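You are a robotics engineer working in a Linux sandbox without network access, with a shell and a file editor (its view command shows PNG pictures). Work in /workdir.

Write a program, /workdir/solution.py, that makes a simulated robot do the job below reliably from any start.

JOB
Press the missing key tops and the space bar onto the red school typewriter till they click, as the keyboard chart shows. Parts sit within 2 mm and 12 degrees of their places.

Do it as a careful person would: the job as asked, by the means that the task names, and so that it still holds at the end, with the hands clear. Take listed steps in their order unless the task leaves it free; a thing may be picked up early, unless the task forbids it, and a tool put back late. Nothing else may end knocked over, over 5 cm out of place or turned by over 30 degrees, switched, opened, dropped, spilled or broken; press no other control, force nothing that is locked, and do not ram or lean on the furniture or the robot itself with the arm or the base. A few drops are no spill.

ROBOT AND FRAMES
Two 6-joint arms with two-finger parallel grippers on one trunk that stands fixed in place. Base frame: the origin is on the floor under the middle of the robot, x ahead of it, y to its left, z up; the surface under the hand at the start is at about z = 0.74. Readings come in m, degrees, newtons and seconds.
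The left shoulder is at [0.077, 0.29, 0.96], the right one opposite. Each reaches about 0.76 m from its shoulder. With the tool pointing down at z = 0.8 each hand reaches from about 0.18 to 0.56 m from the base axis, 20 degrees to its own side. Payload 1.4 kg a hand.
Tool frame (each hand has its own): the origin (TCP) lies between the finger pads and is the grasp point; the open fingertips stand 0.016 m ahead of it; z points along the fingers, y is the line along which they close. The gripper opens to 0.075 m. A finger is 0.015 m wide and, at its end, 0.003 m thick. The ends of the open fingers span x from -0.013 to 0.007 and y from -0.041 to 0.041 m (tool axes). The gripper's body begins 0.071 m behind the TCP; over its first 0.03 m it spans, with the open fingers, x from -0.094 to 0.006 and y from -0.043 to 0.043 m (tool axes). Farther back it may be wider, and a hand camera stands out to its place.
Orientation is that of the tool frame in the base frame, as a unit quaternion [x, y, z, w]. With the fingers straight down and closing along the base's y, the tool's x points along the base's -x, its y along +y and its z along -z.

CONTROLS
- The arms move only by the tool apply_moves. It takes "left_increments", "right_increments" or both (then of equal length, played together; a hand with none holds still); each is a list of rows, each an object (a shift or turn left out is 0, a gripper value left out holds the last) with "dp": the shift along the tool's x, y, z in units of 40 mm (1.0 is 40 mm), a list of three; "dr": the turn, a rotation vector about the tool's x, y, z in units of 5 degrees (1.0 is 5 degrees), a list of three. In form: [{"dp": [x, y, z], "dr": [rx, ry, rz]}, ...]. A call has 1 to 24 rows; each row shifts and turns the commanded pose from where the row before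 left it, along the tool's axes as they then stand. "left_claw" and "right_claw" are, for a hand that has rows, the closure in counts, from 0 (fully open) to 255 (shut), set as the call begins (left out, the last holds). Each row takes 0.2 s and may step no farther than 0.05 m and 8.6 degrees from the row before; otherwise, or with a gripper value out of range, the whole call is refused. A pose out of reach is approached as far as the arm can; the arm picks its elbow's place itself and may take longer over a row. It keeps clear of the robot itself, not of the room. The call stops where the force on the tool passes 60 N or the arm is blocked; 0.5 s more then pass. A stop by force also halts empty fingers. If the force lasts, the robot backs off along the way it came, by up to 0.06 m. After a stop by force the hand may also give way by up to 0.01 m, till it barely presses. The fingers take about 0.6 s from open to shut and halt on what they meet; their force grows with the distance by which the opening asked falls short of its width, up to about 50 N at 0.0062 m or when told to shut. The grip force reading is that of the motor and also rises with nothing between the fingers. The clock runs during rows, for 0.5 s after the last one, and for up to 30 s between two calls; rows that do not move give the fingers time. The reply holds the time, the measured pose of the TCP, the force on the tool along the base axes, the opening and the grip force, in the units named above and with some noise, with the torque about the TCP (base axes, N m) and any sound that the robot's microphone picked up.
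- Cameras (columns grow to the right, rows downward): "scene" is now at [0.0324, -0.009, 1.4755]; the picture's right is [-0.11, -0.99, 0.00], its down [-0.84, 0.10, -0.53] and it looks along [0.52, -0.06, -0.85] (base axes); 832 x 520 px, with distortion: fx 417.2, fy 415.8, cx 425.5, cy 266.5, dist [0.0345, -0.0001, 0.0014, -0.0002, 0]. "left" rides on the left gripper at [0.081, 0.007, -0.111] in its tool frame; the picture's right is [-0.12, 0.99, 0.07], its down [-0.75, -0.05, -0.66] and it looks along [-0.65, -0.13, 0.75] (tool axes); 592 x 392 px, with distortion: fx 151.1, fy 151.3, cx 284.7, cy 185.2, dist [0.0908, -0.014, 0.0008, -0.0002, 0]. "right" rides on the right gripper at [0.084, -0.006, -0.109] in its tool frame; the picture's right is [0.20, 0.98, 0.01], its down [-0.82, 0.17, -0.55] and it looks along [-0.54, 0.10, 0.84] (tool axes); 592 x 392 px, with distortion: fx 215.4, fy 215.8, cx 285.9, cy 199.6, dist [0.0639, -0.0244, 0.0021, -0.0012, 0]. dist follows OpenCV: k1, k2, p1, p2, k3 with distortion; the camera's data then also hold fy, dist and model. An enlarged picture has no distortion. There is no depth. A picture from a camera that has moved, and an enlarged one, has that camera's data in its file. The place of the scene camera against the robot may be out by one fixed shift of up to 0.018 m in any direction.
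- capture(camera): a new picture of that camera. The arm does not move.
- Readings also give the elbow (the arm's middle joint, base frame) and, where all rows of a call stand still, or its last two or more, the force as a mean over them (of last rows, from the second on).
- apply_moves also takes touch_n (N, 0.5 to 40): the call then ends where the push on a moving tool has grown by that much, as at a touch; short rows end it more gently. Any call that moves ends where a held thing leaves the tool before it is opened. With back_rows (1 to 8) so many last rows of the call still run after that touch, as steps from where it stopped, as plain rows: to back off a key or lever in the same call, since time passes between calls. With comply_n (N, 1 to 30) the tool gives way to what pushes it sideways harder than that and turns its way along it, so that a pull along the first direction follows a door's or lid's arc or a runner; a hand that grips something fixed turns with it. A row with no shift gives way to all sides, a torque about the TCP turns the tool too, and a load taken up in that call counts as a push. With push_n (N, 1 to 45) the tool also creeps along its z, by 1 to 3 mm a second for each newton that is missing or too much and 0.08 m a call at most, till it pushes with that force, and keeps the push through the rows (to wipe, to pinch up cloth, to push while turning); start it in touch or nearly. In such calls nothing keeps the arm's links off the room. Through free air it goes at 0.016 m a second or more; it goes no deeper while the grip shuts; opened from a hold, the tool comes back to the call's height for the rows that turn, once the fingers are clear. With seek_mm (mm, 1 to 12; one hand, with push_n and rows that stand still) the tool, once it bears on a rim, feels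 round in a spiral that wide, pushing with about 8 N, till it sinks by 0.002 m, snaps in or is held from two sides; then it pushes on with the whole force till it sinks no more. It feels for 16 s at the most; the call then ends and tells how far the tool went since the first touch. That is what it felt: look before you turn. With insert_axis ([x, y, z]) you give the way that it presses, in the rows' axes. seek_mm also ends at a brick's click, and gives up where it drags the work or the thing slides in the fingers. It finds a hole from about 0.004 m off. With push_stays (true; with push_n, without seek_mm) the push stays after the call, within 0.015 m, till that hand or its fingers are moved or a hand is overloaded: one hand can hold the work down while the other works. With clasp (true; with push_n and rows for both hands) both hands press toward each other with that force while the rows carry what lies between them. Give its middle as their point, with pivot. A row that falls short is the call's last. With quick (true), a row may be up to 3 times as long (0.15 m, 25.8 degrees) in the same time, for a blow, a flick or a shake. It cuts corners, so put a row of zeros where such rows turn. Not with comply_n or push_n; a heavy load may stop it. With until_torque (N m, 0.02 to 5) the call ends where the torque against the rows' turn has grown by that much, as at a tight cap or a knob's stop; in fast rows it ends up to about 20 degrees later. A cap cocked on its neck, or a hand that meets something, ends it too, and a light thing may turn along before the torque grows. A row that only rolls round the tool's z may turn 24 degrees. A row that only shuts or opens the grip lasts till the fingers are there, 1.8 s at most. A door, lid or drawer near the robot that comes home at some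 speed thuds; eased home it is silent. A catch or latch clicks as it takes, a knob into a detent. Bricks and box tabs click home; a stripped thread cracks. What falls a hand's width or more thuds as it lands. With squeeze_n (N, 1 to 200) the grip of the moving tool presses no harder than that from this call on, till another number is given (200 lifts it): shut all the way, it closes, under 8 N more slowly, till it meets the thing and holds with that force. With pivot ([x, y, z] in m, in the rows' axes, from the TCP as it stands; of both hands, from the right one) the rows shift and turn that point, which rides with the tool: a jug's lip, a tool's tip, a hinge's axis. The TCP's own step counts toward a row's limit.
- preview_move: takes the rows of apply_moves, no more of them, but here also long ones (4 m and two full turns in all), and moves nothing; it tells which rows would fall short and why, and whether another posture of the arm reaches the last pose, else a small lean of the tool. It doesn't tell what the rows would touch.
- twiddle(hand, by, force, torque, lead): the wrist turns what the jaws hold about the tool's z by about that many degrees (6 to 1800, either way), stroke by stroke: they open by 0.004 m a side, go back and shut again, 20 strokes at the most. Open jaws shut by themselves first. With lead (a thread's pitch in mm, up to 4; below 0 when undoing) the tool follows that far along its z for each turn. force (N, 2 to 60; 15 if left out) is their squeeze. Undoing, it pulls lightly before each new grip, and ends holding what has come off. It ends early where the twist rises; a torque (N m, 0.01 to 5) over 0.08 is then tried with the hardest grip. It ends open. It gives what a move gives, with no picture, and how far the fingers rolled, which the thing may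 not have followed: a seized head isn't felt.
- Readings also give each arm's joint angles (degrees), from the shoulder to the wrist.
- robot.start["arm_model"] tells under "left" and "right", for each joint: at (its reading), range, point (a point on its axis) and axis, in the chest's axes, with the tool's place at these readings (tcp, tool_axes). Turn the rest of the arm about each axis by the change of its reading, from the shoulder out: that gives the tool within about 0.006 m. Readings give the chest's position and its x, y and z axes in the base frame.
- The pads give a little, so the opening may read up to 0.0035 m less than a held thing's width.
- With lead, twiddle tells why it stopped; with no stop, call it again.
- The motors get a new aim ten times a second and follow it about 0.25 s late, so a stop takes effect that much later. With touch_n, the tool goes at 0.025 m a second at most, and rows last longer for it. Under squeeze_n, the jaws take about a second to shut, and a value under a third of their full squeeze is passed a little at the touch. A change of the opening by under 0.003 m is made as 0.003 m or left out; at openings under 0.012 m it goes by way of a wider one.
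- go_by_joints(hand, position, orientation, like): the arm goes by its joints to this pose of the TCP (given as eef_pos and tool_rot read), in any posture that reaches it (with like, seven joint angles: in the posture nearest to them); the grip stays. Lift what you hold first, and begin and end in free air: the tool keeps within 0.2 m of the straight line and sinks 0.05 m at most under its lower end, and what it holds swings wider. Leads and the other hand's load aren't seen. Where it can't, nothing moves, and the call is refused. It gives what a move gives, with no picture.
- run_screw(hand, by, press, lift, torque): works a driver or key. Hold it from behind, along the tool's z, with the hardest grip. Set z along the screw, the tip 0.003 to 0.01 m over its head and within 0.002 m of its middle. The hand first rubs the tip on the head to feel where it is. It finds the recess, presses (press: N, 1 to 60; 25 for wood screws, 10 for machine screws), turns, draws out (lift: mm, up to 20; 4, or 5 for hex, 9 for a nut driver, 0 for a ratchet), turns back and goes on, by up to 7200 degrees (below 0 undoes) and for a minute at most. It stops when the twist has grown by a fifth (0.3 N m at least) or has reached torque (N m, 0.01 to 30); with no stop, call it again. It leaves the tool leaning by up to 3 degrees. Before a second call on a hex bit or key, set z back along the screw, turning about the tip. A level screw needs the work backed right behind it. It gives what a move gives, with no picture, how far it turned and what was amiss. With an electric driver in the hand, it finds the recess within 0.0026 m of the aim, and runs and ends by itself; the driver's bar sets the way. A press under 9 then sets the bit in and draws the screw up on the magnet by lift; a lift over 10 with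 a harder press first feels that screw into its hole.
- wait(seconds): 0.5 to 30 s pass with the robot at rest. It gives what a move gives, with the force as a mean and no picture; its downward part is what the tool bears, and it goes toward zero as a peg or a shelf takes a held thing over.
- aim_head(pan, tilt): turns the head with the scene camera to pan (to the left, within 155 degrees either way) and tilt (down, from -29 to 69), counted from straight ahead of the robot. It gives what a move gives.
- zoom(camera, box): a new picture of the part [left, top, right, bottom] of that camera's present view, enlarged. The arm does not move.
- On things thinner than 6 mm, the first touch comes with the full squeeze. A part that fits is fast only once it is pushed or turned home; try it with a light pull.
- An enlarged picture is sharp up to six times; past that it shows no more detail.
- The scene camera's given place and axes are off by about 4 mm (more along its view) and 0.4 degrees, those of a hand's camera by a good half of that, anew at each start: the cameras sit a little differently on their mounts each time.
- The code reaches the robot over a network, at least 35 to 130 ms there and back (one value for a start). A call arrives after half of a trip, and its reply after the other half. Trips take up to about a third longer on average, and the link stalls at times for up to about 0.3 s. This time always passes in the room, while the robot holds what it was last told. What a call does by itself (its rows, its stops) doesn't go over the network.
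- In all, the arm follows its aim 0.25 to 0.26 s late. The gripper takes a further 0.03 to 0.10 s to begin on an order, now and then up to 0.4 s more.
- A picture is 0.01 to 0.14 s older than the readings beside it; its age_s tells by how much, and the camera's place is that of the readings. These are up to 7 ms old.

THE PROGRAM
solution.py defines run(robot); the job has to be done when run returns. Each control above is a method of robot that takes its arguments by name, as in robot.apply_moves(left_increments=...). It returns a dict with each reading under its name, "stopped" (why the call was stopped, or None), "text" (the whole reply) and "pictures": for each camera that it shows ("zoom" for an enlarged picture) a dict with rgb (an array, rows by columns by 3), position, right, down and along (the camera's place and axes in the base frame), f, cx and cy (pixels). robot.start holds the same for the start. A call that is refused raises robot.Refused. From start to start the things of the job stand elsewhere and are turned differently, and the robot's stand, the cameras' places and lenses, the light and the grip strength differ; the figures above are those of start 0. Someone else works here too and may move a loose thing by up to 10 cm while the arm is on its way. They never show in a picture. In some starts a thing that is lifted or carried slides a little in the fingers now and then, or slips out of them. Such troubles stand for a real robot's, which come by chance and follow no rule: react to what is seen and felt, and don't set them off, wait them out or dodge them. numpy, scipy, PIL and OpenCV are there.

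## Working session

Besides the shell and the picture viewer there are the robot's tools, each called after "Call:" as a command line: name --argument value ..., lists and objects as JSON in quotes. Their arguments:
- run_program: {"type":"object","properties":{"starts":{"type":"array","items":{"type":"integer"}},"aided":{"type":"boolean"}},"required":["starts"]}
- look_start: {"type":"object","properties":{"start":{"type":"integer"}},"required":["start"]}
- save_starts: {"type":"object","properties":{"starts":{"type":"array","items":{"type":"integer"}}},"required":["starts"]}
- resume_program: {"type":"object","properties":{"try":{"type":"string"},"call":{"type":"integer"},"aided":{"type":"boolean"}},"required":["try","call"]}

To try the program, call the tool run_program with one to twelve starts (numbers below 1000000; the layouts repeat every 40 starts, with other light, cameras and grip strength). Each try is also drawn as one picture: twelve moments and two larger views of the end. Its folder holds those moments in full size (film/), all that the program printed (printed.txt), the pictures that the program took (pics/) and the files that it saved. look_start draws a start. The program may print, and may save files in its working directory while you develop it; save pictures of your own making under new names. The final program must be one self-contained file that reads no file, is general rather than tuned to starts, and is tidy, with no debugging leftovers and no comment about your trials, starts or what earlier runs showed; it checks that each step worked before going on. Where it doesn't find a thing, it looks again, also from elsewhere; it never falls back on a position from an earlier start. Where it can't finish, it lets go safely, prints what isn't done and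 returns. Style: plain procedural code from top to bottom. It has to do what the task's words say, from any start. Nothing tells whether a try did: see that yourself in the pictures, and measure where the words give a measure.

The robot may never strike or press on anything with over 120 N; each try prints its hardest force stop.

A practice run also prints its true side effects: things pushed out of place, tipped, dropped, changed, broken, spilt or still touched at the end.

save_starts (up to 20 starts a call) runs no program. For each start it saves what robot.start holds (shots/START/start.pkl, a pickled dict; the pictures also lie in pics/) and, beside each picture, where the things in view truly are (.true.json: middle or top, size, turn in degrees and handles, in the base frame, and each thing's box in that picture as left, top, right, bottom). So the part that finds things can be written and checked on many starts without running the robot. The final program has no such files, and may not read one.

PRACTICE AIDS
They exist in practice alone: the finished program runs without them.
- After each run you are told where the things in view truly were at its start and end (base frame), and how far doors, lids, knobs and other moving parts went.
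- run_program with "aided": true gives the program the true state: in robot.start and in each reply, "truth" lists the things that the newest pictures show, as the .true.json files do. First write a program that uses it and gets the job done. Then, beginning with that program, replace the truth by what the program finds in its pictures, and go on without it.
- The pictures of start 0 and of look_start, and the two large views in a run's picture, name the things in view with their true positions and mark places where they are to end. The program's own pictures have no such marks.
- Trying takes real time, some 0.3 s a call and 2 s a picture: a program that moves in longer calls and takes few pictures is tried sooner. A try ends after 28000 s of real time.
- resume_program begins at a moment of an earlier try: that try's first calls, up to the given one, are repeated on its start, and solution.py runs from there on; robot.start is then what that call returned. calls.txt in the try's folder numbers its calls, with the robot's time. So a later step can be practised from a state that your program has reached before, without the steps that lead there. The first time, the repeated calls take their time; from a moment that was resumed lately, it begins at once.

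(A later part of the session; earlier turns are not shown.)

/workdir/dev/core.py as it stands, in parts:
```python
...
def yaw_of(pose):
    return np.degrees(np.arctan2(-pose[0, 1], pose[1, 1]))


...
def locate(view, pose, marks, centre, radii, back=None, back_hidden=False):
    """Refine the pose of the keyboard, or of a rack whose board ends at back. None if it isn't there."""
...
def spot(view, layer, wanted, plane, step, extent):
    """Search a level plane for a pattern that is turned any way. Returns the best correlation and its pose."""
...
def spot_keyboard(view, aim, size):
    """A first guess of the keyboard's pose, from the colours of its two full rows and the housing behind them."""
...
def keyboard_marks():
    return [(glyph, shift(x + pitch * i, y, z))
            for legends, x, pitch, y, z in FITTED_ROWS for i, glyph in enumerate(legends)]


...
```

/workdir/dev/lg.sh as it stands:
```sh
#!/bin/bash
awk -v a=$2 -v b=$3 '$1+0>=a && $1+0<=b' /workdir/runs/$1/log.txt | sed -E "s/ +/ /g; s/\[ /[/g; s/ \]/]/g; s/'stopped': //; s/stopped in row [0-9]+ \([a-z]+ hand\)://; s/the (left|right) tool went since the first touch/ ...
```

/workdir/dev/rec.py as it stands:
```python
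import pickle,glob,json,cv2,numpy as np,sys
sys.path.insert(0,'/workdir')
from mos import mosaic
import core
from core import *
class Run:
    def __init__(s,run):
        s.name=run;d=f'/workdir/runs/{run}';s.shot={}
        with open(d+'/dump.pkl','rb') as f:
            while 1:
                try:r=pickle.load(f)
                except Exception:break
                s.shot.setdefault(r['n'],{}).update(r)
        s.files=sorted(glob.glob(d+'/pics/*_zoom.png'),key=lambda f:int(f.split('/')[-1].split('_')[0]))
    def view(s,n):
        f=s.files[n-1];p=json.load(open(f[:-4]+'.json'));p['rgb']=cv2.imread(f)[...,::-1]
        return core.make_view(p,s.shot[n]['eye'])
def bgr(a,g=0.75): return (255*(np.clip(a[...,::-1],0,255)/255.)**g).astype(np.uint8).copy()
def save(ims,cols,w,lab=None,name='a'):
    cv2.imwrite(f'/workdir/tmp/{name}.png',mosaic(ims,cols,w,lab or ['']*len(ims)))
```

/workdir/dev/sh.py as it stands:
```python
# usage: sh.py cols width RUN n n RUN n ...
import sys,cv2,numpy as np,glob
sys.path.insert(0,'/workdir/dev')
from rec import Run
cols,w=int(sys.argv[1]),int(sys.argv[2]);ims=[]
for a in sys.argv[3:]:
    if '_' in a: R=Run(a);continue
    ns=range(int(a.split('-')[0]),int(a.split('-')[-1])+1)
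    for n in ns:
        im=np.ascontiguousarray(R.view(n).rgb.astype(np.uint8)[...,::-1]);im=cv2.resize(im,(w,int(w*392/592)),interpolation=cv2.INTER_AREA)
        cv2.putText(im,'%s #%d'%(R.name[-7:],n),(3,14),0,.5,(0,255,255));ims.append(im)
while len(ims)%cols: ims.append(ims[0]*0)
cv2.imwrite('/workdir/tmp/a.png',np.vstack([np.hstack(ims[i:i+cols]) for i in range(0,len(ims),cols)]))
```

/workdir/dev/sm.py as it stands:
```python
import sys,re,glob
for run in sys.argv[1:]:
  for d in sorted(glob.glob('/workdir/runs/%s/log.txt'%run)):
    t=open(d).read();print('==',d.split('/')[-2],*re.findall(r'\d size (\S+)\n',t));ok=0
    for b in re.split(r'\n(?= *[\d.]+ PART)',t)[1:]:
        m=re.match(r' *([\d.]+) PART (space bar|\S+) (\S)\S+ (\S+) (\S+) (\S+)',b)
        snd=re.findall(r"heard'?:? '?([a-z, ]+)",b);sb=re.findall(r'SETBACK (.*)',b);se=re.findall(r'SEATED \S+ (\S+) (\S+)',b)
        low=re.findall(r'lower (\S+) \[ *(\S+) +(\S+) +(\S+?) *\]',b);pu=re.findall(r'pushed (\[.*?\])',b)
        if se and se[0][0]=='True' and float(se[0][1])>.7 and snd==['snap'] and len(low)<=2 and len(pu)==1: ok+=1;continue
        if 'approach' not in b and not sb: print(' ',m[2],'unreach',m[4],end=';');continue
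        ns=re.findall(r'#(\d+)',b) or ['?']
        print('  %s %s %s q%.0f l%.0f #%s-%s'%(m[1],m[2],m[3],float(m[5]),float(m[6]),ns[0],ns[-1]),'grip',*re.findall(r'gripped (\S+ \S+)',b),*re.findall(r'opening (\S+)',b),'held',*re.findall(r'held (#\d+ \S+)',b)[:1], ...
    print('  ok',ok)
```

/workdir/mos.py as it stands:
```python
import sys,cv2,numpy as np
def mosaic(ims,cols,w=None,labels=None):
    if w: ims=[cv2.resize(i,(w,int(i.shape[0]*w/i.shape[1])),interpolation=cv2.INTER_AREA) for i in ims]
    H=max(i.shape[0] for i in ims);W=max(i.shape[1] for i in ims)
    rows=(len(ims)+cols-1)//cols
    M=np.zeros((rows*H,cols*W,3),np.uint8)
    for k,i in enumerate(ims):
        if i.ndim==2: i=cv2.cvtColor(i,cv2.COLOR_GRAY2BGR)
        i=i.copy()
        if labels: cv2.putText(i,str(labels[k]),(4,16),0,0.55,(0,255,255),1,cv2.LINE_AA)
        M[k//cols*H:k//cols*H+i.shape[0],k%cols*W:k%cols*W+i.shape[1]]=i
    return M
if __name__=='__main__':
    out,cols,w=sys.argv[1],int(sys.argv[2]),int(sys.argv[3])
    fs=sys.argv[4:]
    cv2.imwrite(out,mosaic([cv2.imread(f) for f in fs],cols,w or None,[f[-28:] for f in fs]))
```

```bash
cd /workdir && dev/lg.sh 022_start24 0 330 190 | grep -v " align" | head -120
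```

```text
 2.5 spot #1 spot_rack 0.8
 2.5 found #2 (7, 7, 63, 63, 0.21) [519.1 382.43 750.17] -61.64
 2.5 spot #3 spot_keyboard 0.62
 2.5 spot #4 spot_rack 0.53
 2.5 spot #5 spot_keyboard 0.62
 2.5 spot #5 spot_rack 0.52
 2.5 spot #6 spot_keyboard 0.55
 2.5 spot #6 spot_rack 0.54
 8.4 spot #7 spot_rack 0.51
 8.4 spot #8 spot_rack 0.51
 8.4 spot #9 spot_keyboard 0.66
 8.4 spot #10 spot_rack 0.54
 8.4 spot #11 spot_keyboard 0.68
 8.4 spot #12 spot_rack 0.54
 8.4 spot #13 spot_keyboard 0.67
 8.4 spot #14 spot_rack 0.5
 8.4 spot #15 spot_rack 0.5
 16.3 spot #16 spot_keyboard 0.65
 16.3 spot #18 spot_keyboard 0.79
 16.3 found #19 (21, 21, 0, 0, 0.12) [658.14 121.51 729.29] -97.48
 16.3 spot #20 spot_rack 0.84
 16.3 spot #22 spot_rack 0.49
 16.3 spot #23 spot_rack 0.53
 23.9 spot #24 spot_rack 0.81
 23.9 found #25 (7, 7, 63, 63, 0.18) [575.75 -209.35 765.52] -83.45
 29.3 overlook left #26 (7, 7, 63, 63, 0.14) [6.4, 1.7, 5.7]
 29.3 bar 0
 29.3 peg 4 SHIFT [0.88 0.72]
 31.7 approach 75 #27 (9, 9, 60, 60, 0.06) [0.2, -3.6, 5.2]
 31.7 sight #28 0.97 [-1.05 0.48 0.]
 33.6 approach 40 #29 (9, 9, 60, 60, 0.06) [1.0, 0.3, 1.4]
 33.6 sight #30 0.97 [-1.05 0.46 0.]
 35.5 approach 12 #31 (9, 9, 55, 55, 0.05) [-0.3, 0.6, 0.4]
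 35.5 sight #32 0.83 [-1.08 1.03 0.]
 37.4 ! {" touch"}
 37.4 touch 5.31 [1.9, -0.1, 2.7] #33 (9, 9, 51, 51, 0.05) [1.4, -0.1, -0.1]
 38.6 ! {" touch"}
 38.6 touch 5.32 [1.1, 1.0, 2.0] #34 (9, 9, 51, 51, 0.05) [0.1, -0.1, 0.1]
 38.6 ratio 1.0514 gives 0.9226
 45.4 overlook right #35 (7, 7, 63, 63, 0.14) [1.8, 2.3, 3.6]
 45.4 bar 19
 47.3 approach 75 #36 (8, 8, 30, 30, 0.07) [-5.9, -11.7, -0.2]
 47.3 sight #37 0.96 [1.38 3.25 0.]
 49.0 approach 40 #38 (9, 9, 34, 34, 0.06) [1.1, -1.8, 2.9]
 49.0 sight #39 0.57 [1.27 11.22 0.]
 50.5 approach 12 #40 (9, 9, 36, 36, 0.05) [1.1, -2.8, -0.2]
 50.5 sight #41 0.87 [1.42 3.58 0.]
 52.7 ! {" touch"}
 52.7 touch 5.44 [-1.9, -0.9, 0.7] #42 (9, 9, 37, 38, 0.05) [-0.4, -1.7, -0.9]
 54.1 ! {" touch"}
 54.1 touch 5.4 [-1.6, -0.2, 1.6] #43 (10, 10, 38, 38, 0.05) [-0.1, -0.0, 0.0]
 54.1 ratio 1.0660 gives 0.9099
 55.6 size 0.9162
 55.6 STROKES [658.14 121.51 729.29] -97.48 [('left', 6, 22)] 9.37
 64.5 LOST #44 (1, 1, 0, 0, 22.54) None
 68.2 overlook left #45 (24, 24, 0, 0, 0.1) [3.3, -17.2, 21.1]
 72.0 approach 45 #46 (17, 17, 0, 0, 0.18) [-8.3, 2.2, -0.8]
 75.7 LOST #48 (0, 0, 0, 0, inf) None
 75.7 SETBACK lost from sight
 78.0 STROKES [645.67 126.51 745.68] -97.6 [('left', 6, 22)] 9.98
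 79.3 approach 45 #49 (19, 19, 0, 0, 0.18) [0.3, -0.9, 0.4]
 83.0 LOST #51 (0, 0, 0, 0, inf) None
 83.0 SETBACK lost from sight
 85.3 STROKES [645.75 126.45 745.57] -97.49 [('left', 6, 22)] 10.31
 86.7 approach 45 #52 (18, 18, 0, 0, 0.17) [-0.4, -0.7, 1.2]
 90.4 LOST #54 (0, 0, 0, 0, inf) None
 90.4 SETBACK lost from sight
 92.7 STROKES [646. 125.65 745.44] -97.4 [('left', 6, 22)] 10.65
 94.1 approach 45 #55 (18, 18, 0, 0, 0.17) [-1.9, -1.8, 1.2]
 97.7 LOST #57 (0, 0, 0, 0, inf) None
 97.7 SETBACK lost from sight
 100.1 STROKES [645.39 125.96 745.58] -97.47 [('left', 6, 22)] 10.97
 101.5 approach 45 #58 (18, 19, 0, 0, 0.17) [-2.6, -0.3, 0.7]
 105.2 LOST #60 (0, 0, 0, 0, inf) None
 105.2 SETBACK lost from sight
 107.6 STROKES [645.71 127.17 745.51] -97.4 [('left', 6, 22)] 11.3
 108.9 approach 45 #61 (18, 18, 0, 0, 0.17) [-1.1, -0.6, 0.5]
 112.3 LOST #63 (6, 7, 0, 0, 0.3) None
 112.3 SETBACK lost from sight
 114.7 STROKES [645.76 126.36 745.53] -97.38 [('left', 6, 22)] 11.65
 115.9 approach 45 #64 (18, 18, 0, 0, 0.17) [-0.4, -1.2, 0.6]
 119.5 LOST #66 (0, 0, 0, 0, inf) None
 119.5 SETBACK lost from sight
 121.8 STROKES [645.69 126.16 745.47] -97.56 [('left', 6, 22)] 11.99
 123.2 approach 45 #67 (19, 19, 0, 0, 0.16) [-1.9, -0.4, 0.7]
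 126.8 LOST #69 (0, 0, 0, 0, inf) None
 126.8 SETBACK lost from sight
 129.3 STROKES [645.74 126.81 745.56] -97.5 [('left', 6, 22)] 12.32
 130.7 approach 45 #70 (18, 18, 0, 0, 0.17) [-0.3, -0.8, 0.8]
 134.3 LOST #72 (0, 0, 0, 0, inf) None
 134.3 SETBACK lost from sight
 136.7 STROKES [645.66 126.42 745.71] -97.43 [('left', 6, 22)] 12.7
 138.1 approach 45 #73 (19, 19, 0, 0, 0.17) [-0.0, -1.1, 0.5]
 141.8 LOST #75 (0, 0, 0, 0, inf) None
 141.8 SETBACK lost from sight
 144.1 STROKES [645.49 126.71 745.75] -97.5 [('left', 6, 22)] 13.03
 145.5 approach 45 #76 (18, 19, 0, 0, 0.17) [0.4, -1.0, 0.5]
 149.1 LOST #78 (0, 0, 0, 0, inf) None
 149.1 SETBACK lost from sight
 151.4 STROKES [645.72 127.38 746.27] -97.42 [('left', 6, 22)] 13.36
 153.0 approach 45 #79 (18, 19, 0, 0, 0.17) [-0.2, -0.8, -0.1]
 156.6 LOST #81 (0, 0, 0, 0, inf) None
 156.6 SETBACK lost from sight
 159.0 PART space bar right -39.38 90.0 35.0 [8. -124.6] 13.7
 159.0 SETBACK out of reach
 161.4 PART space bar right -39.38 90.0 35.0 [8. -124.6] 13.77
 161.4 SETBACK out of reach
 163.6 PART space bar right -39.38 90.0 35.0 [8. -124.6] 13.84
 163.6 SETBACK out of reach
 163.6 PART space bar right -39.38 90.0 35.0 [8. -124.6] 13.89
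 163.6 SETBACK out of reach
 163.6 PART space bar right -39.38 90.0 35.0 [8. -124.6] 13.96
 163.6 SETBACK out of reach
 163.6 PART space bar right -39.38 90.0 35.0 [8. -124.6] 14.02
 163.6 SETBACK out of reach
 163.6 PART M right 35.0 0.0 40.0 [111.05 -106.2] 14.09
 173.4 LOST #82 (3, 3, 0, 0, 0.79) None
 173.4 spot #83 spot_keyboard 0.76
 173.4 SETBACK lost from sight
 173.4 PART M right 35.0 0.0 40.0 [111.05 -106.2] 14.67
```

```bash
cd /workdir && python3 dev/sh.py 3 520 022_start16 44-46 022_start24 46-48 82 83 34 && dev/lg.sh 022_start24 173 420 170 | head -100; cat dev/er.py
```

```text
 173.4 LOST #82 (3, 3, 0, 0, 0.79) None
 173.4 spot #83 spot_keyboard 0.76
 173.4 SETBACK lost from sight
 173.4 PART M right 35.0 0.0 40.0 [111.05 -106.2] 14.67
 174.9 LOST #85 (4, 4, 0, 0, 0.47) None
 174.9 spot #86 spot_keyboard 0.75
 174.9 SETBACK lost from sight
 174.9 PART M right 35.0 0.0 40.0 [111.05 -106.2] 15.2
 176.5 LOST #88 (3, 3, 0, 0, 7.21) None
 176.5 spot #89 spot_keyboard 0.75
 176.5 SETBACK lost from sight
 176.5 PART M right 35.0 0.0 40.0 [111.05 -106.2] 15.7
 178.0 LOST #91 (1, 1, 0, 0, 22.62) None
 178.0 spot #92 spot_keyboard 0.75
 178.0 SETBACK lost from sight
 178.0 PART M right 35.0 0.0 40.0 [111.05 -106.2] 16.18
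 179.7 LOST #94 (3, 4, 0, 0, 0.47) None
 179.7 spot #95 spot_keyboard 0.76
 179.7 SETBACK lost from sight
 179.7 PART M right 35.0 0.0 40.0 [111.05 -106.2] 16.67
 181.2 LOST #97 (3, 3, 0, 0, 8.03) None
 181.2 spot #98 spot_keyboard 0.76
 181.2 SETBACK lost from sight
 181.2 PART B right 35.0 0.0 40.0 [111.05 -106.2] 17.14
 182.8 LOST #100 (0, 0, 0, 0, inf) None
 182.8 spot #101 spot_keyboard 0.75
 182.8 SETBACK lost from sight
 182.8 PART B right 35.0 0.0 40.0 [111.05 -106.2] 17.63
 184.3 LOST #103 (0, 0, 0, 0, inf) None
 184.3 spot #104 spot_keyboard 0.74
 184.3 SETBACK lost from sight
 184.3 PART B right 35.0 0.0 40.0 [111.05 -106.2] 18.11
 185.8 LOST #106 (3, 3, 0, 0, 0.52) None
 185.8 spot #107 spot_keyboard 0.76
 185.8 SETBACK lost from sight
 185.8 PART B right 35.0 0.0 40.0 [111.05 -106.2] 18.62
 187.3 LOST #109 (1, 1, 0, 0, 22.14) None
 187.3 spot #110 spot_keyboard 0.75
 187.3 SETBACK lost from sight
 187.3 PART B right 35.0 0.0 40.0 [111.05 -106.2] 19.09
 188.9 LOST #112 (3, 4, 0, 0, 2.74) None
 188.9 spot #113 spot_keyboard 0.76
 188.9 found #114 (22, 22, 0, 0, 0.16) [644.47 136.83 772.77] -101.93
 188.9 overlook right #115 (24, 24, 0, 0, 0.18) [0.1, 0.1, 0.0]
 188.9 PART B right 35.0 0.0 40.0 [111.05 -106.2] 19.64
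 192.6 approach 35 #116 (8, 8, 28, 28, 0.08) [-5.4, -6.9, 8.1]
 192.6 on peg 0.91 [-0.06 0.19 0.]
 194.3 align 9 [-2.11 2.02 1.24] [0.07 -0.35 0.22] #117 (8, 8, 23, 23, 0.09) [1.9, -2.0, -0.3] m1 a0
 195.9 align 0 [-1.92 -0.23 -0.06] [0.23 0.35 0.16] #118 (7, 7, 23, 23, 0.1) [1.6, -0.0, 0.6] m1 a0
 197.4 align 0 [-0.71 -0.46 0.31] [-0.34 0.13 0.14] #119 (7, 7, 22, 22, 0.11) [0.5, -0.3, -0.4] m1 a1
 200.1 gripped 13.3 13.1 5.6 [2.3 -0.22 13.99] [0.11 -0.16 0.04] #120 (7, 7, 23, 23, 0.09) [-0.7, -0.1, 0.5]
 204.9 approach 45 #121 (22, 22, 0, 0, 0.21) [6.8, 5.3, 0.3]
 204.9 held #122 13.0 10.1 0.72 [-0.02 0.55 0.]
 206.9 align 16 [-3.32 2.36 -1.07] [-0.11 -0.17 -0.15] #123 (15, 16, 0, 0, 0.25) [3.2, -1.4, -0.3] m1 a0
 208.6 align 16 [0.07 0.39 -1.46] [0.15 0.11 0.19] #124 (17, 17, 0, 0, 0.22) [0.2, 0.6, 1.4] m1 a1
 210.1 align 8.5 [-1.01 1.63 0.97] [0.24 0.2 0.15] #125 (13, 13, 0, 0, 0.25) [0.5, -1.9, -1.0] m1 a0
 211.6 align 8.5 [-0.29 -0.3 0.82] [-0.03 -0.18 0.02] #126 (12, 12, 0, 0, 0.25) [0.1, 0.4, -0.0] m1 a1
 211.6 held #127 13.0 10.3 0.59 [-8.01 -5.12 0.]
 213.2 LOST #128 (5, 6, 0, 0, 0.49) None
 213.2 SETBACK lost from sight
 216.9 approach 45 #129 (21, 21, 0, 0, 0.21) [-3.2, 3.3, 1.1]
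 216.9 held #130 13.0 11.0 0.76 [-0.01 0.63 0.]
 218.9 align 16 [-2.07 0.96 0.07] [-0.12 0.22 0.] #131 (18, 19, 0, 0, 0.22) [2.7, -1.9, -1.4] m1 a0
 220.4 align 8.5 [0.1 1.28 0.46] [0.18 -0.09 -0.07] #132 (12, 13, 0, 0, 0.26) [0.7, -1.6, 0.4] m1 a0
 221.9 align 8.5 [0.64 0.43 -1.09] [0.1 -0.12 -0.24] #133 (11, 12, 0, 0, 0.26) [-1.2, -0.9, 0.2] m1 a1
 221.9 held #134 13.0 10.0 0.57 [-8.07 -6.25 0.]
 223.3 lower 0 [0.02 1.21 2.54] [0.02 -0.12 -0.13] [-1.7, -1.2, 0.7] #135 (7, 8, 0, 0, 0.32) [-0.0, -1.1, -0.3]
 224.8 released [0.7, 1.5, -0.3] 18.0 0.0
 226.6 PART C right 35.0 0.0 36.0 [111.05 -106.2] 20.58
 229.5 approach 35 #136 (15, 15, 47, 47, 0.06) [-1.8, 2.7, 2.7]
 229.5 on peg 0.96 [-0.07 0.29 0.]
 231.2 align 9 [-2.93 2.01 3.71] [0.19 0.06 0.18] #137 (15, 15, 42, 42, 0.06) [2.6, -2.3, -1.5] m1 a0
 232.7 align 9 [-0.33 -0.55 -0.98] [0.15 0.01 0.16] #138 (15, 15, 44, 44, 0.06) [1.2, -0.1, 0.1] m1 a1
 234.2 align 0 [-0.18 0.41 0.39] [0.14 0.04 0.19] #139 (14, 14, 45, 45, 0.06) [-0.3, -0.7, -0.0] m1 a0
 236.9 gripped 13.3 13.1 6.8 [2.75 -0.21 13.54] [0.14 0.15 0.13] #140 (14, 14, 44, 44, 0.06) [-0.2, -0.1, -0.1]
 241.9 approach 45 #141 (21, 22, 0, 0, 0.21) [-2.7, 6.3, 0.9]
 241.9 held #142 13.0 10.9 0.86 [-0.05 0.59 0.]
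 243.9 align 16 [-3.06 1.9 1.81] [-0.33 0.16 -0.06] #143 (18, 19, 0, 0, 0.23) [2.2, -2.6, -1.7] m1 a0
 245.4 align 16 [0.16 0.76 -2.03] [-0.17 -0.19 -0.21] #144 (17, 19, 0, 0, 0.23) [-0.8, -1.6, 0.6] m1 a1
 246.9 align 8.5 [-0.84 0.03 0.64] [0.38 -0.06 -0.16] #145 (17, 17, 0, 0, 0.26) [1.2, 0.2, -0.2] m1 a0
 248.5 align 8.5 [-1.41 -0.85 0.4] [0.24 0.28 0.32] #146 (15, 17, 0, 0, 0.26) [1.5, 1.4, 0.1] m1 a1
 250.0 align 8.5 [-0.23 -0.64 0.56] [-0.16 -0.17 -0.06] #147 (15, 16, 0, 0, 0.27) [-0.3, -0.3, -0.4] m1 a2
 250.0 held #148 13.0 11.0 0.44 [-8.36 -2.59 0.]
 251.6 lower 0 [-0.78 0.59 8.51] [0.57 0. 0.08] [-3.0, 1.4, 10.7] #149 (15, 15, 0, 0, 0.27) [0.8, 0.4, -1.8]
 253.1 lower 0 [-1.75 3.38 5.71] [1.02 0.07 -0.12] [-3.6, 0.6, 11.5] #150 (14, 14, 0, 0, 0.27) [-0.2, -1.0, -0.5]
 255.6 align 8.5 [2.37 -2.56 -2.69] [-0.92 -0.17 -0.05] #151 (16, 16, 0, 0, 0.27) [-0.9, 0.7, 2.5] m1 a0
 257.2 align 8.5 [0.23 -0.09 -0.04] [-0.11 0.09 -0.02] #152 (15, 17, 0, 0, 0.26) [-0.4, -0.8, 0.0] m1 a1
 257.2 held #153 13.0 10.5 0.41 [-8.45 -1.92 0.]
 258.8 lower 0 [-0.06 0.65 5.54] [0.07 0.1 0.11] [-3.5, -2.0, 4.2] #154 (16, 16, 0, 0, 0.27) [0.6, -0.1, -1.2]
 259.9 lower 0 [-0.8 1.01 5.51] [0.39 -0.27 -0.03] [-5.4, -2.1, 7.1] #155 (15, 15, 0, 0, 0.26) [0.7, 0.5, -0.5]
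 262.4 align 8.5 [1.36 -1.63 -1.03] [-0.55 -0.03 -0.19] #156 (16, 17, 0, 0, 0.26) [-0.5, 0.8, 1.7] m1 a0
 263.9 align 8.5 [0.09 0.4 -0.62] [-0.1 -0.1 0.34] #157 (16, 16, 0, 0, 0.26) [-0.4, -0.6, 0.7] m1 a1
 263.9 held #158 13.0 10.1 0.42 [-8.41 -2.41 0.]
 265.3 lower 1.5 [-0.3 1.55 5.] [0.21 0.06 -0.18] [-1.1, -2.3, 0.8] #159 (14, 14, 0, 0, 0.26) [-0.1, -0.6, -1.0]
 266.4 lower 1.5 [-0.36 1.8 4.93] [0.57 -0.06 -0.23] [-0.3, 0.2, 6.8] #160 (12, 13, 0, 0, 0.29) [0.1, -0.4, -0.5]
 269.0 align 8.5 [-0.97 -1.46 1.71] [0.01 0.09 0.14] #161 (16, 18, 0, 0, 0.26) [-0.2, 1.1, 0.5] m1 a0
 270.5 align 8.5 [-0.21 -0.26 -0.66] [0.1 0.14 -0.33] #162 (16, 17, 0, 0, 0.27) [0.5, -0.1, 0.4] m1 a1
 270.5 held #163 13.0 10.5 0.0 [0. 0. 0.]
 271.9 lower -1.5 [-0.58 1.81 5.81] [0.24 -0.08 -0.07] [-1.1, -0.2, 4.4] #164 (15, 15, 0, 0, 0.26) [0.1, -0.4, -1.1]
 273.2 lower -1.5 [-0.79 2.17 5.71] [0.66 -0.04 -0.08] [-1.8, 0.5, 8.6] #165 (14, 14, 0, 0, 0.27) [0.0, -0.5, -1.0]
from rec import *
import re
def nm(q): return q['name'].replace('letter ','').replace(' key top','').upper()
A=[]
for d in sorted(glob.glob('/workdir/runs/'+sys.argv[1])):
    R=Run(d.split('/')[-1]);t=open(d+'/log.txt').read();E={}
    def rel(n,k):
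        T=R.shot[n].get('truth') or []
        q=[x for x in T if nm(x)==k];w=[x for x in T if 'typewriter' in x['name']]
        if not q or not w:return None
        return apply(turn(z=-w[0]['yaw']),1000*(np.array(q[0]['centre'])-w[0]['centre']))
    for b in re.split(r'\n(?= *[\d.]+ PART)',t)[1:]:
        m=re.match(r' *([\d.]+) PART (space bar|\S+) (\S)\S+ (\S+) (\S+) (\S+)',b)
        se=re.search(r'SEATED .* #(\d+)',b)
        if not se or len(m[2])>1:continue
        f=rel(int(se[1]),m[2])
        al=re.findall(r'align 8 \[(.*?)\] .*?#(\d+)',b);h=re.search(r'held #(\d+) \S+ \S+ (\S+) \[(.*?)\]',b)
        es=[rel(int(n),m[2])-f-np.array(o.split(),float)-[0,0,8] for o,n in al if f is not None and rel(int(n),m[2]) is not None]
        if es:
            e=apply(turn(z=-float(m[5])),np.mean(es,0));ho=apply(turn(z=-float(m[5])),np.array(h[3].split(),float));nl=len(re.findall(' lower ',b))
            E.setdefault(m[3],[]).append([*e,*ho[:2]]);A.append([*e,*ho[:2],float(h[2]),nl])
            if nl>2 and len(sys.argv)<3 or abs(ho[1]-.35)>1.5:print('   ',m[2],m[3],m[5],m[6],e,ho[:2],h[2],'#'+h[1],nl)
    for k,v in E.items():print(R.name,k,len(v),np.mean(v,0),np.std(v,0))
A=np.array(A);A=A[A[:,5]>.7];print(A.mean(0),A.std(0));print(np.corrcoef(A.T)[:3,3:])
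```

View /workdir/tmp/a.png

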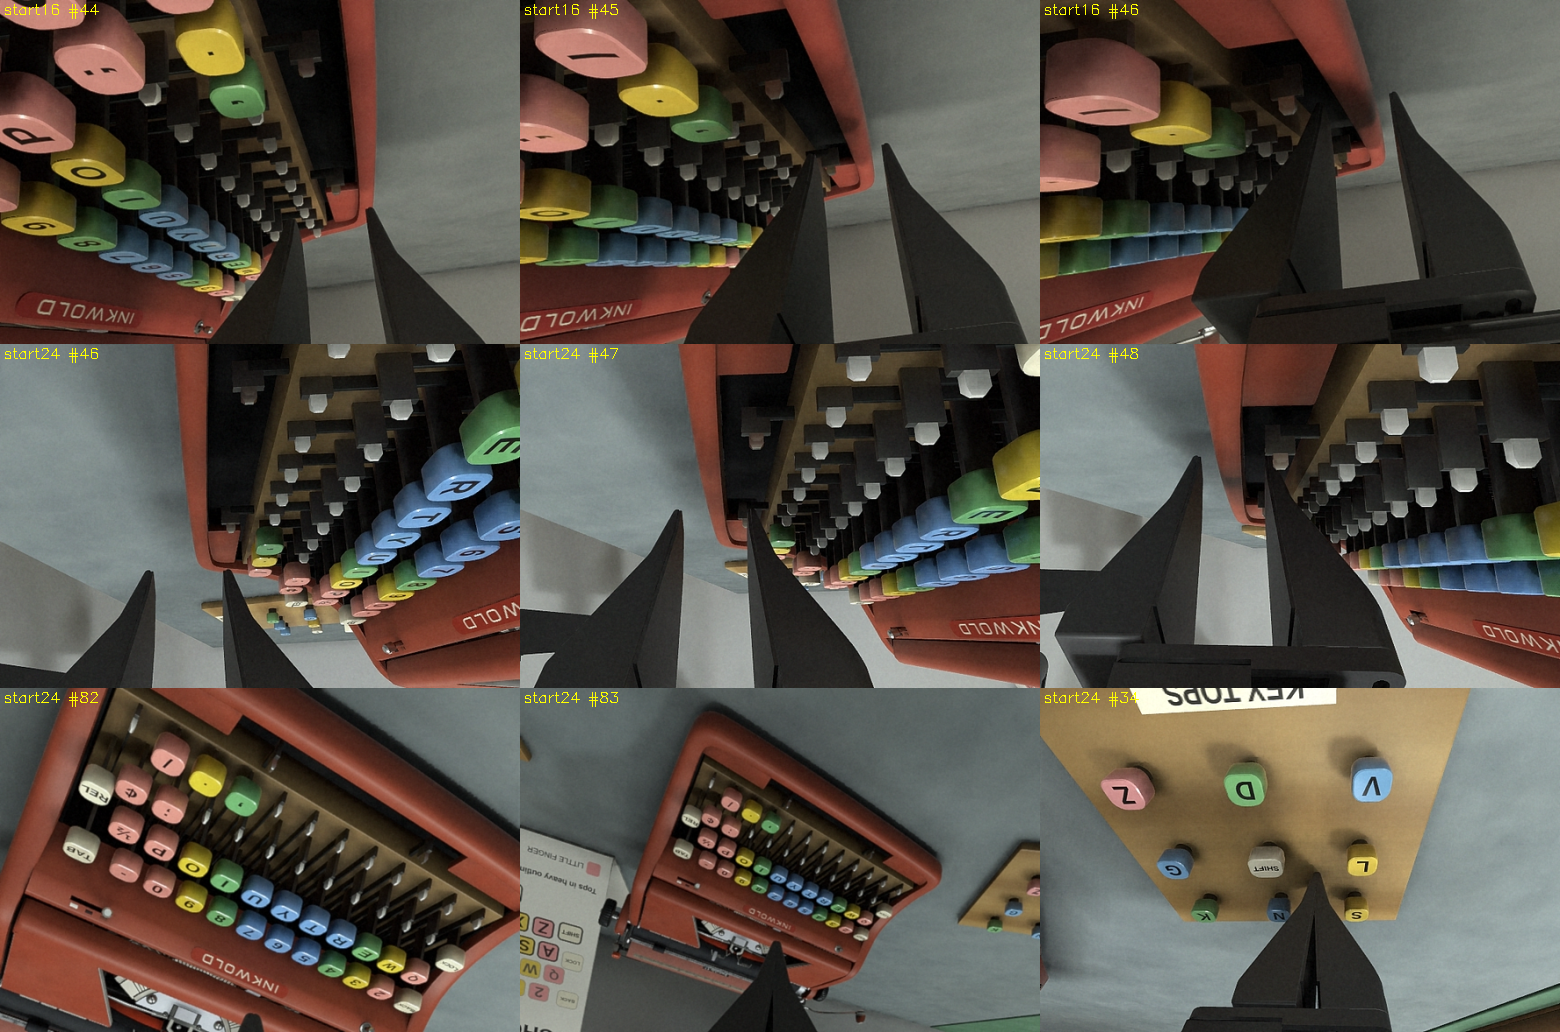

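```bash
cd /workdir/dev && cat rec.py tp.py && cat > t10.py <<'E'
from rec import *
R=Run('022_start24')
T=R.shot[83]['truth'];print([(t['name'],t.get('size')) for t in T if 'typew' in t['name'] or 'rack' in t['name']])
for n in (83,86,113):
    v=R.view(n);aim=np.array([590,130,800.])
    p=spot_keyboard(v,aim,R.shot[n]['size']);print(n,spot.score,p[:3,3],yaw_of(p))
E
python3 t10.py; ls /workdir/shots | wc -l; ls /workdir/runs | wc -l; du -sh /workdir/runs; df -h /workdir | tail -1
```

```text
import pickle,glob,json,cv2,numpy as np,sys
sys.path.insert(0,'/workdir')
from mos import mosaic
import core
from core import *
class Run:
    def __init__(s,run):
        s.name=run;d=f'/workdir/runs/{run}';s.shot={}
        with open(d+'/dump.pkl','rb') as f:
            while 1:
                try:r=pickle.load(f)
                except Exception:break
                s.shot.setdefault(r['n'],{}).update(r)
        s.files=sorted(glob.glob(d+'/pics/*_zoom.png'),key=lambda f:int(f.split('/')[-1].split('_')[0]))
    def view(s,n):
        f=s.files[n-1];p=json.load(open(f[:-4]+'.json'));p['rgb']=cv2.imread(f)[...,::-1]
        return core.make_view(p,s.shot[n]['eye'])
def bgr(a,g=0.75): return (255*(np.clip(a[...,::-1],0,255)/255.)**g).astype(np.uint8).copy()
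def save(ims,cols,w,lab=None,name='a'):
    cv2.imwrite(f'/workdir/tmp/{name}.png',mosaic(ims,cols,w,lab or ['']*len(ims)))
import sys,time
from reach import layout
from core import *
def mkjob(s):
    sc,W,R=layout(s);parts=[SimpleNamespace(name=name, size=PART_SIZES.get(name, KEY_SIZE), seat=shift(x + pitch * i, y, z),on=None, place=None, clicked=False) for names, x, pitch, y, z in MISSING_ROWS for i, name in enumerate(names)]
    job=SimpleNamespace(parts=parts,size=sc,keyboard=new_keyboard(),racks=[]);W[:3,3]*=1000;job.keyboard.level=W
    for h,names in (('right','B X SHIFT C J F M A H'),('left','S N K L SHIFT G V D Z')):
        r=new_rack();r.level=R[h].copy();r.level[:3,3]*=1000;job.racks.append(r)
        for n,peg in zip(names.split(),PEGS):
            p=next(p for p in parts if p.name==n and p.on is None);p.on,p.place=r,shift(*peg)
    job.racks[0].back=BOARD_BACKS[1];parts[0].on,parts[0].place=job.racks[0],shift(*BAR_PEGS)
    return job
if __name__=='__main__':
  for s in map(int,sys.argv[1:]):
    job=mkjob(s);bench=bench_of(job);goal = bench @ shift(0, np.clip(540 - norm(bench[:2, 3]), 30, 110));goal[1, 3] = np.clip(goal[1, 3], -50, 20);t=time.time()
    st=plan_strokes(job);P=job.keyboard.level;print(s,'goal',goal[:2,3].round(),round(yaw_of(goal)),intrusion(job,P).round(),'%.1fs'%(time.time()-t))
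    for h,hd,g,gl in st: I=intrusion(job,P@gl).max(0);P=P@gl[-1];print('  ',h,hd[:2,3],round(yaw_of(g)-90),round(np.degrees(np.arcsin(-g[2,0]))),len(gl),P[:2,3].round(),round(yaw_of(P)),I.round())
    job.keyboard.level=P;print('  ',[(p.name,round(c.room)) for p in job.parts for c in [best_carry(job,p,(p.on,p.place),seats_of(job,p))] if c.room<10],workable(job,18),plan_pull(job,7))
[('red school typewriter', [0.328, 0.27, 0.141])]
83 0.7596138715744019 [717.74 135.09 746.86] -114.09836065573772
86 0.7490425705909729 [721.37 136.48 746.86] -114.09836065573772
113 0.7667912244796753 [715.23 136.21 746.86] -114.09836065573772
40
57
3.5G	/workdir/runs
/dev/vda        252G  5.0G   77G   7% /
```

```bash
cd /workdir/dev && cat > t10.py <<'E'
from rec import *
R=Run('022_start24')
for n in range(82,114):
    v=R.view(n);s=R.shot[n];t=time.time()
    p=s.get('prior')
    if p is None: p=spot_keyboard(v,np.array([590,130,800.]),s['size'])
    if p is None: print(n,'nospot');continue
    q=locate(v,p,keyboard_marks(),np.array([5.,-65,57]),(70,25,8,2.5))
    print(n,'prior' in s,locate.info,None if q is None else q[:3,3],'%.2f'%(time.time()-t))
import json
for s in (0,24,16,3):
    T=json.load(open(glob.glob('/workdir/shots/%d/pics/*scene.true.json'%s)[0]));T=T if isinstance(T,list) else T['things']
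    print(s,[t.get('size') for t in T if 'typew' in t['name']])
E
python3 t10.py; grep -n "def layout" -A14 reach.py
```

```text
82 True (24, 24, 0, 0, 0.18) [647.94 141.83 775.47] 0.15
83 False (24, 24, 0, 0, 0.33) [648.23 141.65 775.54] 0.41
84 False (22, 22, 0, 0, 0.16) [648.01 141.89 775.23] 0.43
85 True (24, 24, 0, 0, 0.18) [647.8  141.92 776.29] 0.12
86 False (24, 24, 0, 0, 0.34) [648.12 141.75 776.37] 0.42
87 False (21, 21, 0, 0, 0.19) [647.92 142.04 776.24] 0.43
88 True (24, 24, 0, 0, 0.18) [647.8  141.92 776.21] 0.13
89 False (24, 24, 0, 0, 0.33) [648.08 141.68 776.33] 0.41
90 False (21, 21, 0, 0, 0.19) [647.93 142.04 776.14] 0.42
91 True (24, 24, 0, 0, 0.18) [647.08 142.94 776.25] 0.13
92 False (24, 24, 0, 0, 0.33) [647.32 142.63 776.42] 0.42
93 False (22, 22, 0, 0, 0.16) [647.16 142.98 776.18] 0.42
94 True (24, 24, 0, 0, 0.18) [647.73 141.62 775.23] 0.13
95 False (24, 24, 0, 0, 0.33) [647.97 141.37 775.37] 0.41
96 False (22, 22, 0, 0, 0.16) [647.75 141.6  775.24] 0.42
97 True (24, 24, 0, 0, 0.18) [646.46 143.67 775.98] 0.13
98 False (24, 24, 0, 0, 0.33) [646.82 143.48 776.16] 0.41
99 False (22, 22, 0, 0, 0.16) [646.47 143.68 775.96] 0.40
100 True (24, 24, 0, 0, 0.18) [648.28 141.21 776.72] 0.12
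101 False (24, 24, 0, 0, 0.33) [648.45 140.95 776.85] 0.38
102 False (21, 21, 0, 0, 0.19) [648.39 141.32 776.59] 0.39
103 True (24, 24, 0, 0, 0.18) [647.51 142.85 777.07] 0.11
104 False (24, 24, 0, 0, 0.33) [647.66 142.69 777.15] 0.39
105 False (21, 21, 0, 0, 0.19) [647.64 142.97 777.02] 0.39
106 True (24, 24, 0, 0, 0.18) [647.09 143.01 776.44] 0.12
107 False (24, 24, 0, 0, 0.33) [647.34 142.93 776.59] 0.38
108 False (21, 21, 0, 0, 0.19) [647.16 143.1  776.38] 0.39
109 True (24, 24, 0, 0, 0.18) [647.74 141.43 776.81] 0.12
110 False (24, 24, 0, 0, 0.33) [647.75 141.02 776.38] 0.38
111 False (21, 21, 0, 0, 0.19) [647.6  141.21 776.07] 0.38
112 True (24, 24, 0, 0, 0.18) [647.26 142.64 775.49] 0.12
113 False (24, 24, 0, 0, 0.33) [647.54 142.4  775.67] 0.38
0 [[0.35, 0.288, 0.151]]
24 [[0.328, 0.27, 0.141]]
16 [[0.346, 0.285, 0.149]]
3 [[0.338, 0.278, 0.145]]
17:def layout(s):
18-    T={}
19-    for f in glob.glob(f'/workdir/shots/{s}/pics/*.true.json'):
20-        for t in json.load(open(f))['things']: T[t['name']]=t
21-    t=T['red school typewriter'];sc=t['size'][0]/0.35;z=t['foot_top_z'][0]
22-    W=frame(Rz(t['yaw']),[*t['centre'][:2],z]);R={}
23-    for h in RK:
24-        c=[(T[f'letter {n.lower()} key top'],v) for n,v in RK[h].items() if f'letter {n.lower()} key top' in T]
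25-        if c:
26-            o=np.array([t['centre']-Rz(t['yaw'])@v*sc for t,v in c]);assert o.std(0).max()<0.002,s
27-            R[h]=frame(Rz(c[0][0]['yaw']),o.mean(0)+[0,0,0.0045])
28-    return sc,W,R
29-if __name__=='__main__':
30-  st=pickle.load(open('/workdir/shots/0/start.pkl','rb'))
31-  for h in('left','right'):
```

```bash
cd /workdir && python3 dev/sm.py '022_start24' '022_start16' '022_start27' | grep -v "#?-?" | cut -c1-260 | awk 'NR>12' | head -60
```

```text
  226.6 C r q0 l36 #136-227 grip 13.3 13.1 held #142 13.0 low 0:8.5 0:5.7 0:5.5 0:5.5 1.5:5.0 1.5:4.9 -1.5:5.8 -1.5:5.7 3:5.0 3:4.4 -3:6.2 -3:6.2 0:4.9 0:4.9 0:4.8 0:4.8 1.5:4.3 1.5:4.2 -1.5:5.0 -1.5:5.0 3:3.6 3:3.6 -3:5.4 -3:5.3 0:3.1 push 0  its socket did n
  366.9 C r q0 l36 #228-303 grip 13.3 13.1 held #235 12.8 low 0:8.3 0:8.2 0:7.8 0:5.0 1.5:4.8 1.5:4.5 -1.5:5.4 -1.5:5.3 3:3.9 3:3.9 -3:5.7 -3:5.6 0:8.7 0:8.7 0:8.1 0:4.1 1.5:3.5 1.5:3.5 -1.5:4.4 -1.5:4.3 3:5.6 3:3.1 push 0  its socket did not find the stem
  482.6 C l q0 l28 #304-304 grip held low push 0  it is no longer in its place
  494.2 X r q0 l36 #305-366 grip 13.0 13.1 held #311 13.0 low 0:4.8 0:4.7 0:4.7 0:4.8 1.5:4.2 1.5:4.2 -1.5:5.1 -1.5:5.1 3:3.7 3:3.7 -3:5.5 -3:5.4 0:2.4 push 0  the hand could not be brought to its place its socket did not find the stem
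  599.4 X r q0 l36 #367-426 grip 13.3 13.1 held #375 13.0 low 0:8.8 0:8.1 0:8.2 0:7.1 1.5:8.1 1.5:8.0 -1.5:8.6 -1.5:4.5 3:7.7 3:3.4 -3:5.1 -3:4.9 0:4.3 0:2.1 push 0  its socket did not find the stem
  695.5 X l q0 l28 #427-427 grip held low push 0  it is no longer in its place
  707.1 J r q0 l36 #428-533 grip 13.0 13.1 held #435 12.8 low 0:8.3 0:7.4 0:6.9 0:6.7 1.5:6.0 1.5:5.9 -1.5:6.6 -1.5:6.3 3:4.8 3:4.9 -3:6.4 -3:6.4 0:8.8 0:8.6 0:8.3 0:3.7 1.5:6.9 1.5:3.2 -1.5:4.2 -1.5:4.2 3:7.4 3:7.4 -3:4.8 -3:4.5 0:4.1 0:2.0 push 0  its socket
  878.7 J r q0 l36 #534-534 grip held low push 0  it is no longer in its place
  882.4 H r q0 l36 #535-548 grip 13.0 13.1 held #541 13.0 low 0:3.6 0:0.7 push 0 
  909.5 H l q0 l28 #549-558 grip held low push 0  the hand could not be brought to its place
  935.4 H l q0 l28 #559-570 grip held low push 0  the hand could not be brought to its place
  957.6 H l q0 l28 #571-582 grip held low push 0  the hand could not be brought to its place
  980.3 H l q0 l28 #583-594 grip held low push 0  the hand could not be brought to its place
  1002.6 H l q0 l28 #595-606 grip held low push 0  lost from sight
  1024.9 F r q0 l36 #607-707 grip 12.8 13.1 held #617 12.8 low 0:8.8 0:8.7 0:6.4 0:5.9 1.5:5.2 1.5:5.2 -1.5:6.0 -1.5:6.1 3:4.6 3:4.6 -3:6.6 -3:6.5 0:4.5 0:4.5 0:4.5 0:4.6 1.5:4.0 1.5:3.8 -1.5:4.8 -1.5:4.8 3:4.0 3:3.4 -3:5.2 -3:5.3 0:1.4 push 0  its socket did 
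  1187.9 F r q0 l36 #708-713 grip 13.3 13.1 0.0 held low push 0  the hand did not get there it slipped from the fingers
  1207.7 A r q0 l40 #714-745 grip 13.3 13.1 held #720 13.0 low 0:2.6 push 0  lost from sight lost from sight
  1264.6 A r q0 l36 #746-839 grip 13.3 13.1 held #752 13.0 low 0:8.6 0:7.8 0:7.4 0:7.5 1.5:6.5 1.5:6.6 -1.5:7.4 -1.5:7.3 3:5.9 3:5.9 -3:7.7 -3:7.6 0:6.4 0:6.4 0:6.2 0:6.3 1.5:5.8 1.5:5.7 -1.5:6.5 -1.5:6.5 3:5.1 3:5.0 -3:6.8 -3:6.9 0:2.3 push 0  its socket did 
  1409.9 A r q0 l36 #840-840 grip held low push 0  it is no longer in its place
  1413.6 SHIFT r q0 l36 #841-848 grip held low push 0  lost from sight
  1429.6 SHIFT r q0 l36 #849-856 grip held low push 0  lost from sight
  1445.5 SHIFT r q0 l36 #857-864 grip held low push 0  lost from sight
  1461.6 SHIFT r q0 l36 #865-872 grip held low push 0  lost from sight
  1477.7 SHIFT r q0 l36 #873-880 grip held low push 0  lost from sight
  1493.6 SHIFT r q0 l36 #881-888 grip held low push 0  lost from sight
  ok 2
== 022_start16 0.9411
  ok 2
== 022_start27 0.9775
  168.2 K l q0 l36 #78-94 grip 13.8 13.98 held #87 13.8 low 0:2.5 push 0 
  203.6 K l q90 l35 #95-96 grip held low push 0  lost from sight
  212.0 K l q90 l35 #97-98 grip held low push 0  lost from sight
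  217.0 K l q90 l35 #99-100 grip held low push 0  lost from sight
  222.0 K l q90 l35 #101-102 grip held low push 0  lost from sight
  226.9 K l q90 l35 #103-104 grip held low push 0  lost from sight
  ok 2
```

```bash
cd /workdir && dev/lg.sh 022_start16 160 240 170 | head -70; dev/lg.sh 022_start3 55 75 170 | head -20;  dev/lg.sh 022_start27 55 80 170 | head -20
```

```text
 160.9 gripped 12.9 12.23 5.7 [2.74 0.33 13.02] [0.1 -0.15 -0.06] #82 (13, 14, 54, 54, 0.05) [-0.3, -0.1, -0.0]
 166.3 approach 45 #83 (19, 19, 0, 0, 0.11) [-1.3, 5.1, 0.1]
 166.3 held #84 12.6 10.8 0.52 [-0.5 0.12 0.]
 168.2 align 16 [0.36 1.05 1.68] [-0.23 -0.7 -0.65] #85 (15, 15, 0, 0, 0.09) [0.7, -1.0, -1.1] m1 a0
 169.7 align 8.5 [-0.17 1.75 -0.01] [0.08 -0.1 0.11] #86 (13, 13, 0, 0, 0.09) [0.6, -0.5, -0.8] m1 a0
 171.1 align 8.5 [0.96 1.05 -0.79] [0.03 -0.19 -0.05] #87 (13, 13, 0, 0, 0.09) [-0.1, -1.2, -0.5] m1 a1
 172.6 align 8.5 [1.23 0.27 -2.42] [-0.02 -0. -0.11] #88 (13, 14, 0, 0, 0.09) [-0.5, 0.1, 1.8] m1 a2
 174.0 align 8.5 [0.59 -0.64 0.95] [-0.09 0.03 -0.04] #89 (14, 14, 0, 0, 0.09) [0.8, 0.8, -0.7] m1 a3
 174.0 held #90 12.6 10.2 0.53 [-0.51 0.05 0.]
 175.6 lower 0 [-0.88 0.44 3.93] [-0.07 0.14 -0.09] [-2.7, 0.8, 0.9] #91 (12, 13, 0, 0, 0.09) [0.0, -0.2, -0.8]
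 176.4 lower 0 [-0.64 0.17 2.57] [-0.05 0.03 0.13] [-0.7, 0.1, 0.9] #92 (12, 14, 0, 0, 0.09) [0.0, -0.6, -0.3]
 178.0 released [0.0, -0.4, 0.3] 16.5 0.1
 181.0 approach 22 #93 (21, 22, 0, 0, 0.08) [-1.6, -0.4, 1.2]
 181.0 sits #93 0.97 [-1.01 0.17 0.]
 182.7 align 5 [-0.21 -0.44 0.93] [0.1 -0.03 0.12] #94 (17, 18, 0, 0, 0.08) [1.0, 0.3, -0.6] m1 a0
 186.1 ! {" touch", 'heard': 'snap'}
 186.1 pushed [-3.79 0.83 0.36] [0.13 4.09 3.17] [-4.7, 1.7, 1.9] 20 #95 (17, 18, 0, 0, 0.07) [-15.3, 0.7, -1.0]
 188.0 SEATED N True 0.97 [-0.08 -0.04 0.] #96 (8, 10, 0, 0, 0.09) [-2.0, 1.0, 3.6]
 188.0 PART B left -82.77 0.0 40.0 [111.05 -106.2] 17.19
 188.0 SETBACK out of reach
 190.3 PART B left -82.77 0.0 40.0 [111.05 -106.2] 17.27
 190.3 SETBACK out of reach
 190.3 PART B left -82.77 0.0 40.0 [111.05 -106.2] 17.34
 190.3 SETBACK out of reach
 190.3 PART B left -82.77 0.0 40.0 [111.05 -106.2] 17.42
 190.3 SETBACK out of reach
 190.3 PART B left -82.77 0.0 40.0 [111.05 -106.2] 17.49
 190.3 SETBACK out of reach
 190.3 PART B left -82.77 0.0 40.0 [111.05 -106.2] 17.57
 190.3 SETBACK out of reach
 190.3 PART V left -23.66 90.0 35.0 [-18.52 -105.05] 17.65
 190.3 SETBACK out of reach
 190.3 PART V left -23.66 90.0 35.0 [-18.52 -105.05] 17.72
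 190.3 SETBACK out of reach
 190.3 PART V left -23.66 90.0 35.0 [-18.52 -105.05] 17.8
 190.3 SETBACK out of reach
 190.3 PART V left -23.66 90.0 35.0 [-18.52 -105.05] 17.87
 190.3 SETBACK out of reach
 190.3 PART V left -23.66 90.0 35.0 [-18.52 -105.05] 17.95
 190.3 SETBACK out of reach
 190.3 PART V left -23.66 90.0 35.0 [-18.52 -105.05] 18.03
 190.3 SETBACK out of reach
 190.3 PART C left -58.09 0.0 40.0 [111.05 -106.2] 18.1
 190.3 SETBACK out of reach
 190.3 PART C left -58.09 0.0 40.0 [111.05 -106.2] 18.18
 190.3 SETBACK out of reach
 190.3 PART C left -58.09 0.0 40.0 [111.05 -106.2] 18.26
 190.3 SETBACK out of reach
 190.3 PART C left -58.09 0.0 40.0 [111.05 -106.2] 18.33
 190.3 SETBACK out of reach
 190.3 PART C left -58.09 0.0 40.0 [111.05 -106.2] 18.41
 190.3 SETBACK out of reach
 190.3 PART C left -58.09 0.0 40.0 [111.05 -106.2] 18.49
 190.3 SETBACK out of reach
 190.3 PART X right -104.45 90.0 35.0 [111.05 -106.2] 18.57
 190.3 SETBACK out of reach
 190.3 PART X right -104.45 90.0 35.0 [111.05 -106.2] 18.65
 190.3 SETBACK out of reach
 190.3 PART X right -104.45 90.0 35.0 [111.05 -106.2] 18.73
 190.3 SETBACK out of reach
 190.3 PART X right -104.45 90.0 35.0 [111.05 -106.2] 18.81
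 190.3 SETBACK out of reach
 190.3 PART X right -104.45 90.0 35.0 [111.05 -106.2] 18.89
 190.3 SETBACK out of reach
 190.3 PART X right -104.45 90.0 35.0 [111.05 -106.2] 18.96
 190.3 SETBACK out of reach
 190.3 PART Z left -74.66 90.0 35.0 [-73.99 -105.05] 19.04
 190.3 SETBACK out of reach
 190.3 PART Z left -74.66 90.0 35.0 [-73.99 -105.05] 19.12
 190.3 SETBACK out of reach
 55.2 align 20 [0.13 -0.84 -0.81] [-0.07 -0.25 -0.07] #38 (10, 10, 0, 0, 0.16) [-0.9, 0.2, 0.1] m1 a1
 56.8 LOST #39 (1, 1, 0, 0, 22.67) None
 56.8 SETBACK lost from sight
 59.1 STROKES [565.8 49.58 729.29] 171.05 [('left', 10, 41), ('right', 10, 42)] 8.6
 60.7 approach 45 #40 (18, 18, 0, 0, 0.13) [0.2, -2.8, 0.2]
 62.6 align 20 [-0.38 -2.06 1.18] [-0.12 0.3 0.17] #41 (9, 9, 0, 0, 0.18) [0.4, 1.3, -0.7] m1 a0
 64.0 align 20 [-0.94 -0.63 -1.11] [0.06 -0.38 -0.35] #42 (9, 9, 0, 0, 0.18) [-0.2, 0.7, 0.7] m1 a1
 65.7 LOST #43 (1, 1, 0, 0, 22.67) None
 65.7 SETBACK lost from sight
 68.0 STROKES [565.87 50.27 729.51] 171.17 [('left', 10, 41), ('right', 10, 42)] 9.07
 69.4 approach 45 #44 (17, 17, 0, 0, 0.14) [-0.2, -2.2, -0.1]
 71.2 align 20 [-0.14 -2.26 -0.37] [-0.17 -0.08 0.09] #45 (10, 10, 0, 0, 0.16) [0.3, 2.2, -0.4] m1 a0
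 72.7 align 20 [-0.44 -0.76 -0.21] [0.32 -0.03 0.03] #46 (9, 9, 0, 0, 0.17) [-0.1, 1.1, 0.3] m1 a1
 74.3 LOST #47 (1, 1, 0, 0, 22.67) None
 74.3 SETBACK lost from sight
 57.0 STROKES [661.31 1.38 735.87] -178.92 [('left', 8, 34)] 8.15
 58.6 approach 45 #39 (15, 15, 0, 0, 0.16) [-0.2, -1.6, 0.2]
 60.5 LOST #40 (3, 4, 0, 0, 0.22) None
 60.5 SETBACK lost from sight
 62.8 STROKES [662.05 2.89 735.84] -178.66 [('left', 8, 34)] 8.7
 64.5 approach 45 #41 (15, 15, 0, 0, 0.16) [-0.1, -0.1, -0.0]
 66.3 LOST #42 (5, 6, 0, 0, 0.22) None
 66.3 SETBACK lost from sight
 68.8 STROKES [661.89 2.98 735.95] -178.77 [('left', 8, 34)] 9.41
 70.5 approach 45 #43 (15, 15, 0, 0, 0.16) [0.2, 0.1, 0.3]
 72.4 LOST #44 (6, 6, 0, 0, 0.21) None
 72.4 SETBACK lost from sight
 74.7 STROKES [661.84 2.87 736.15] -178.74 [('left', 8, 34)] 10.02
 76.4 approach 45 #45 (15, 15, 0, 0, 0.16) [-0.1, 0.1, -0.2]
 78.2 LOST #46 (4, 5, 0, 0, 0.24) None
 78.2 SETBACK lost from sight
```

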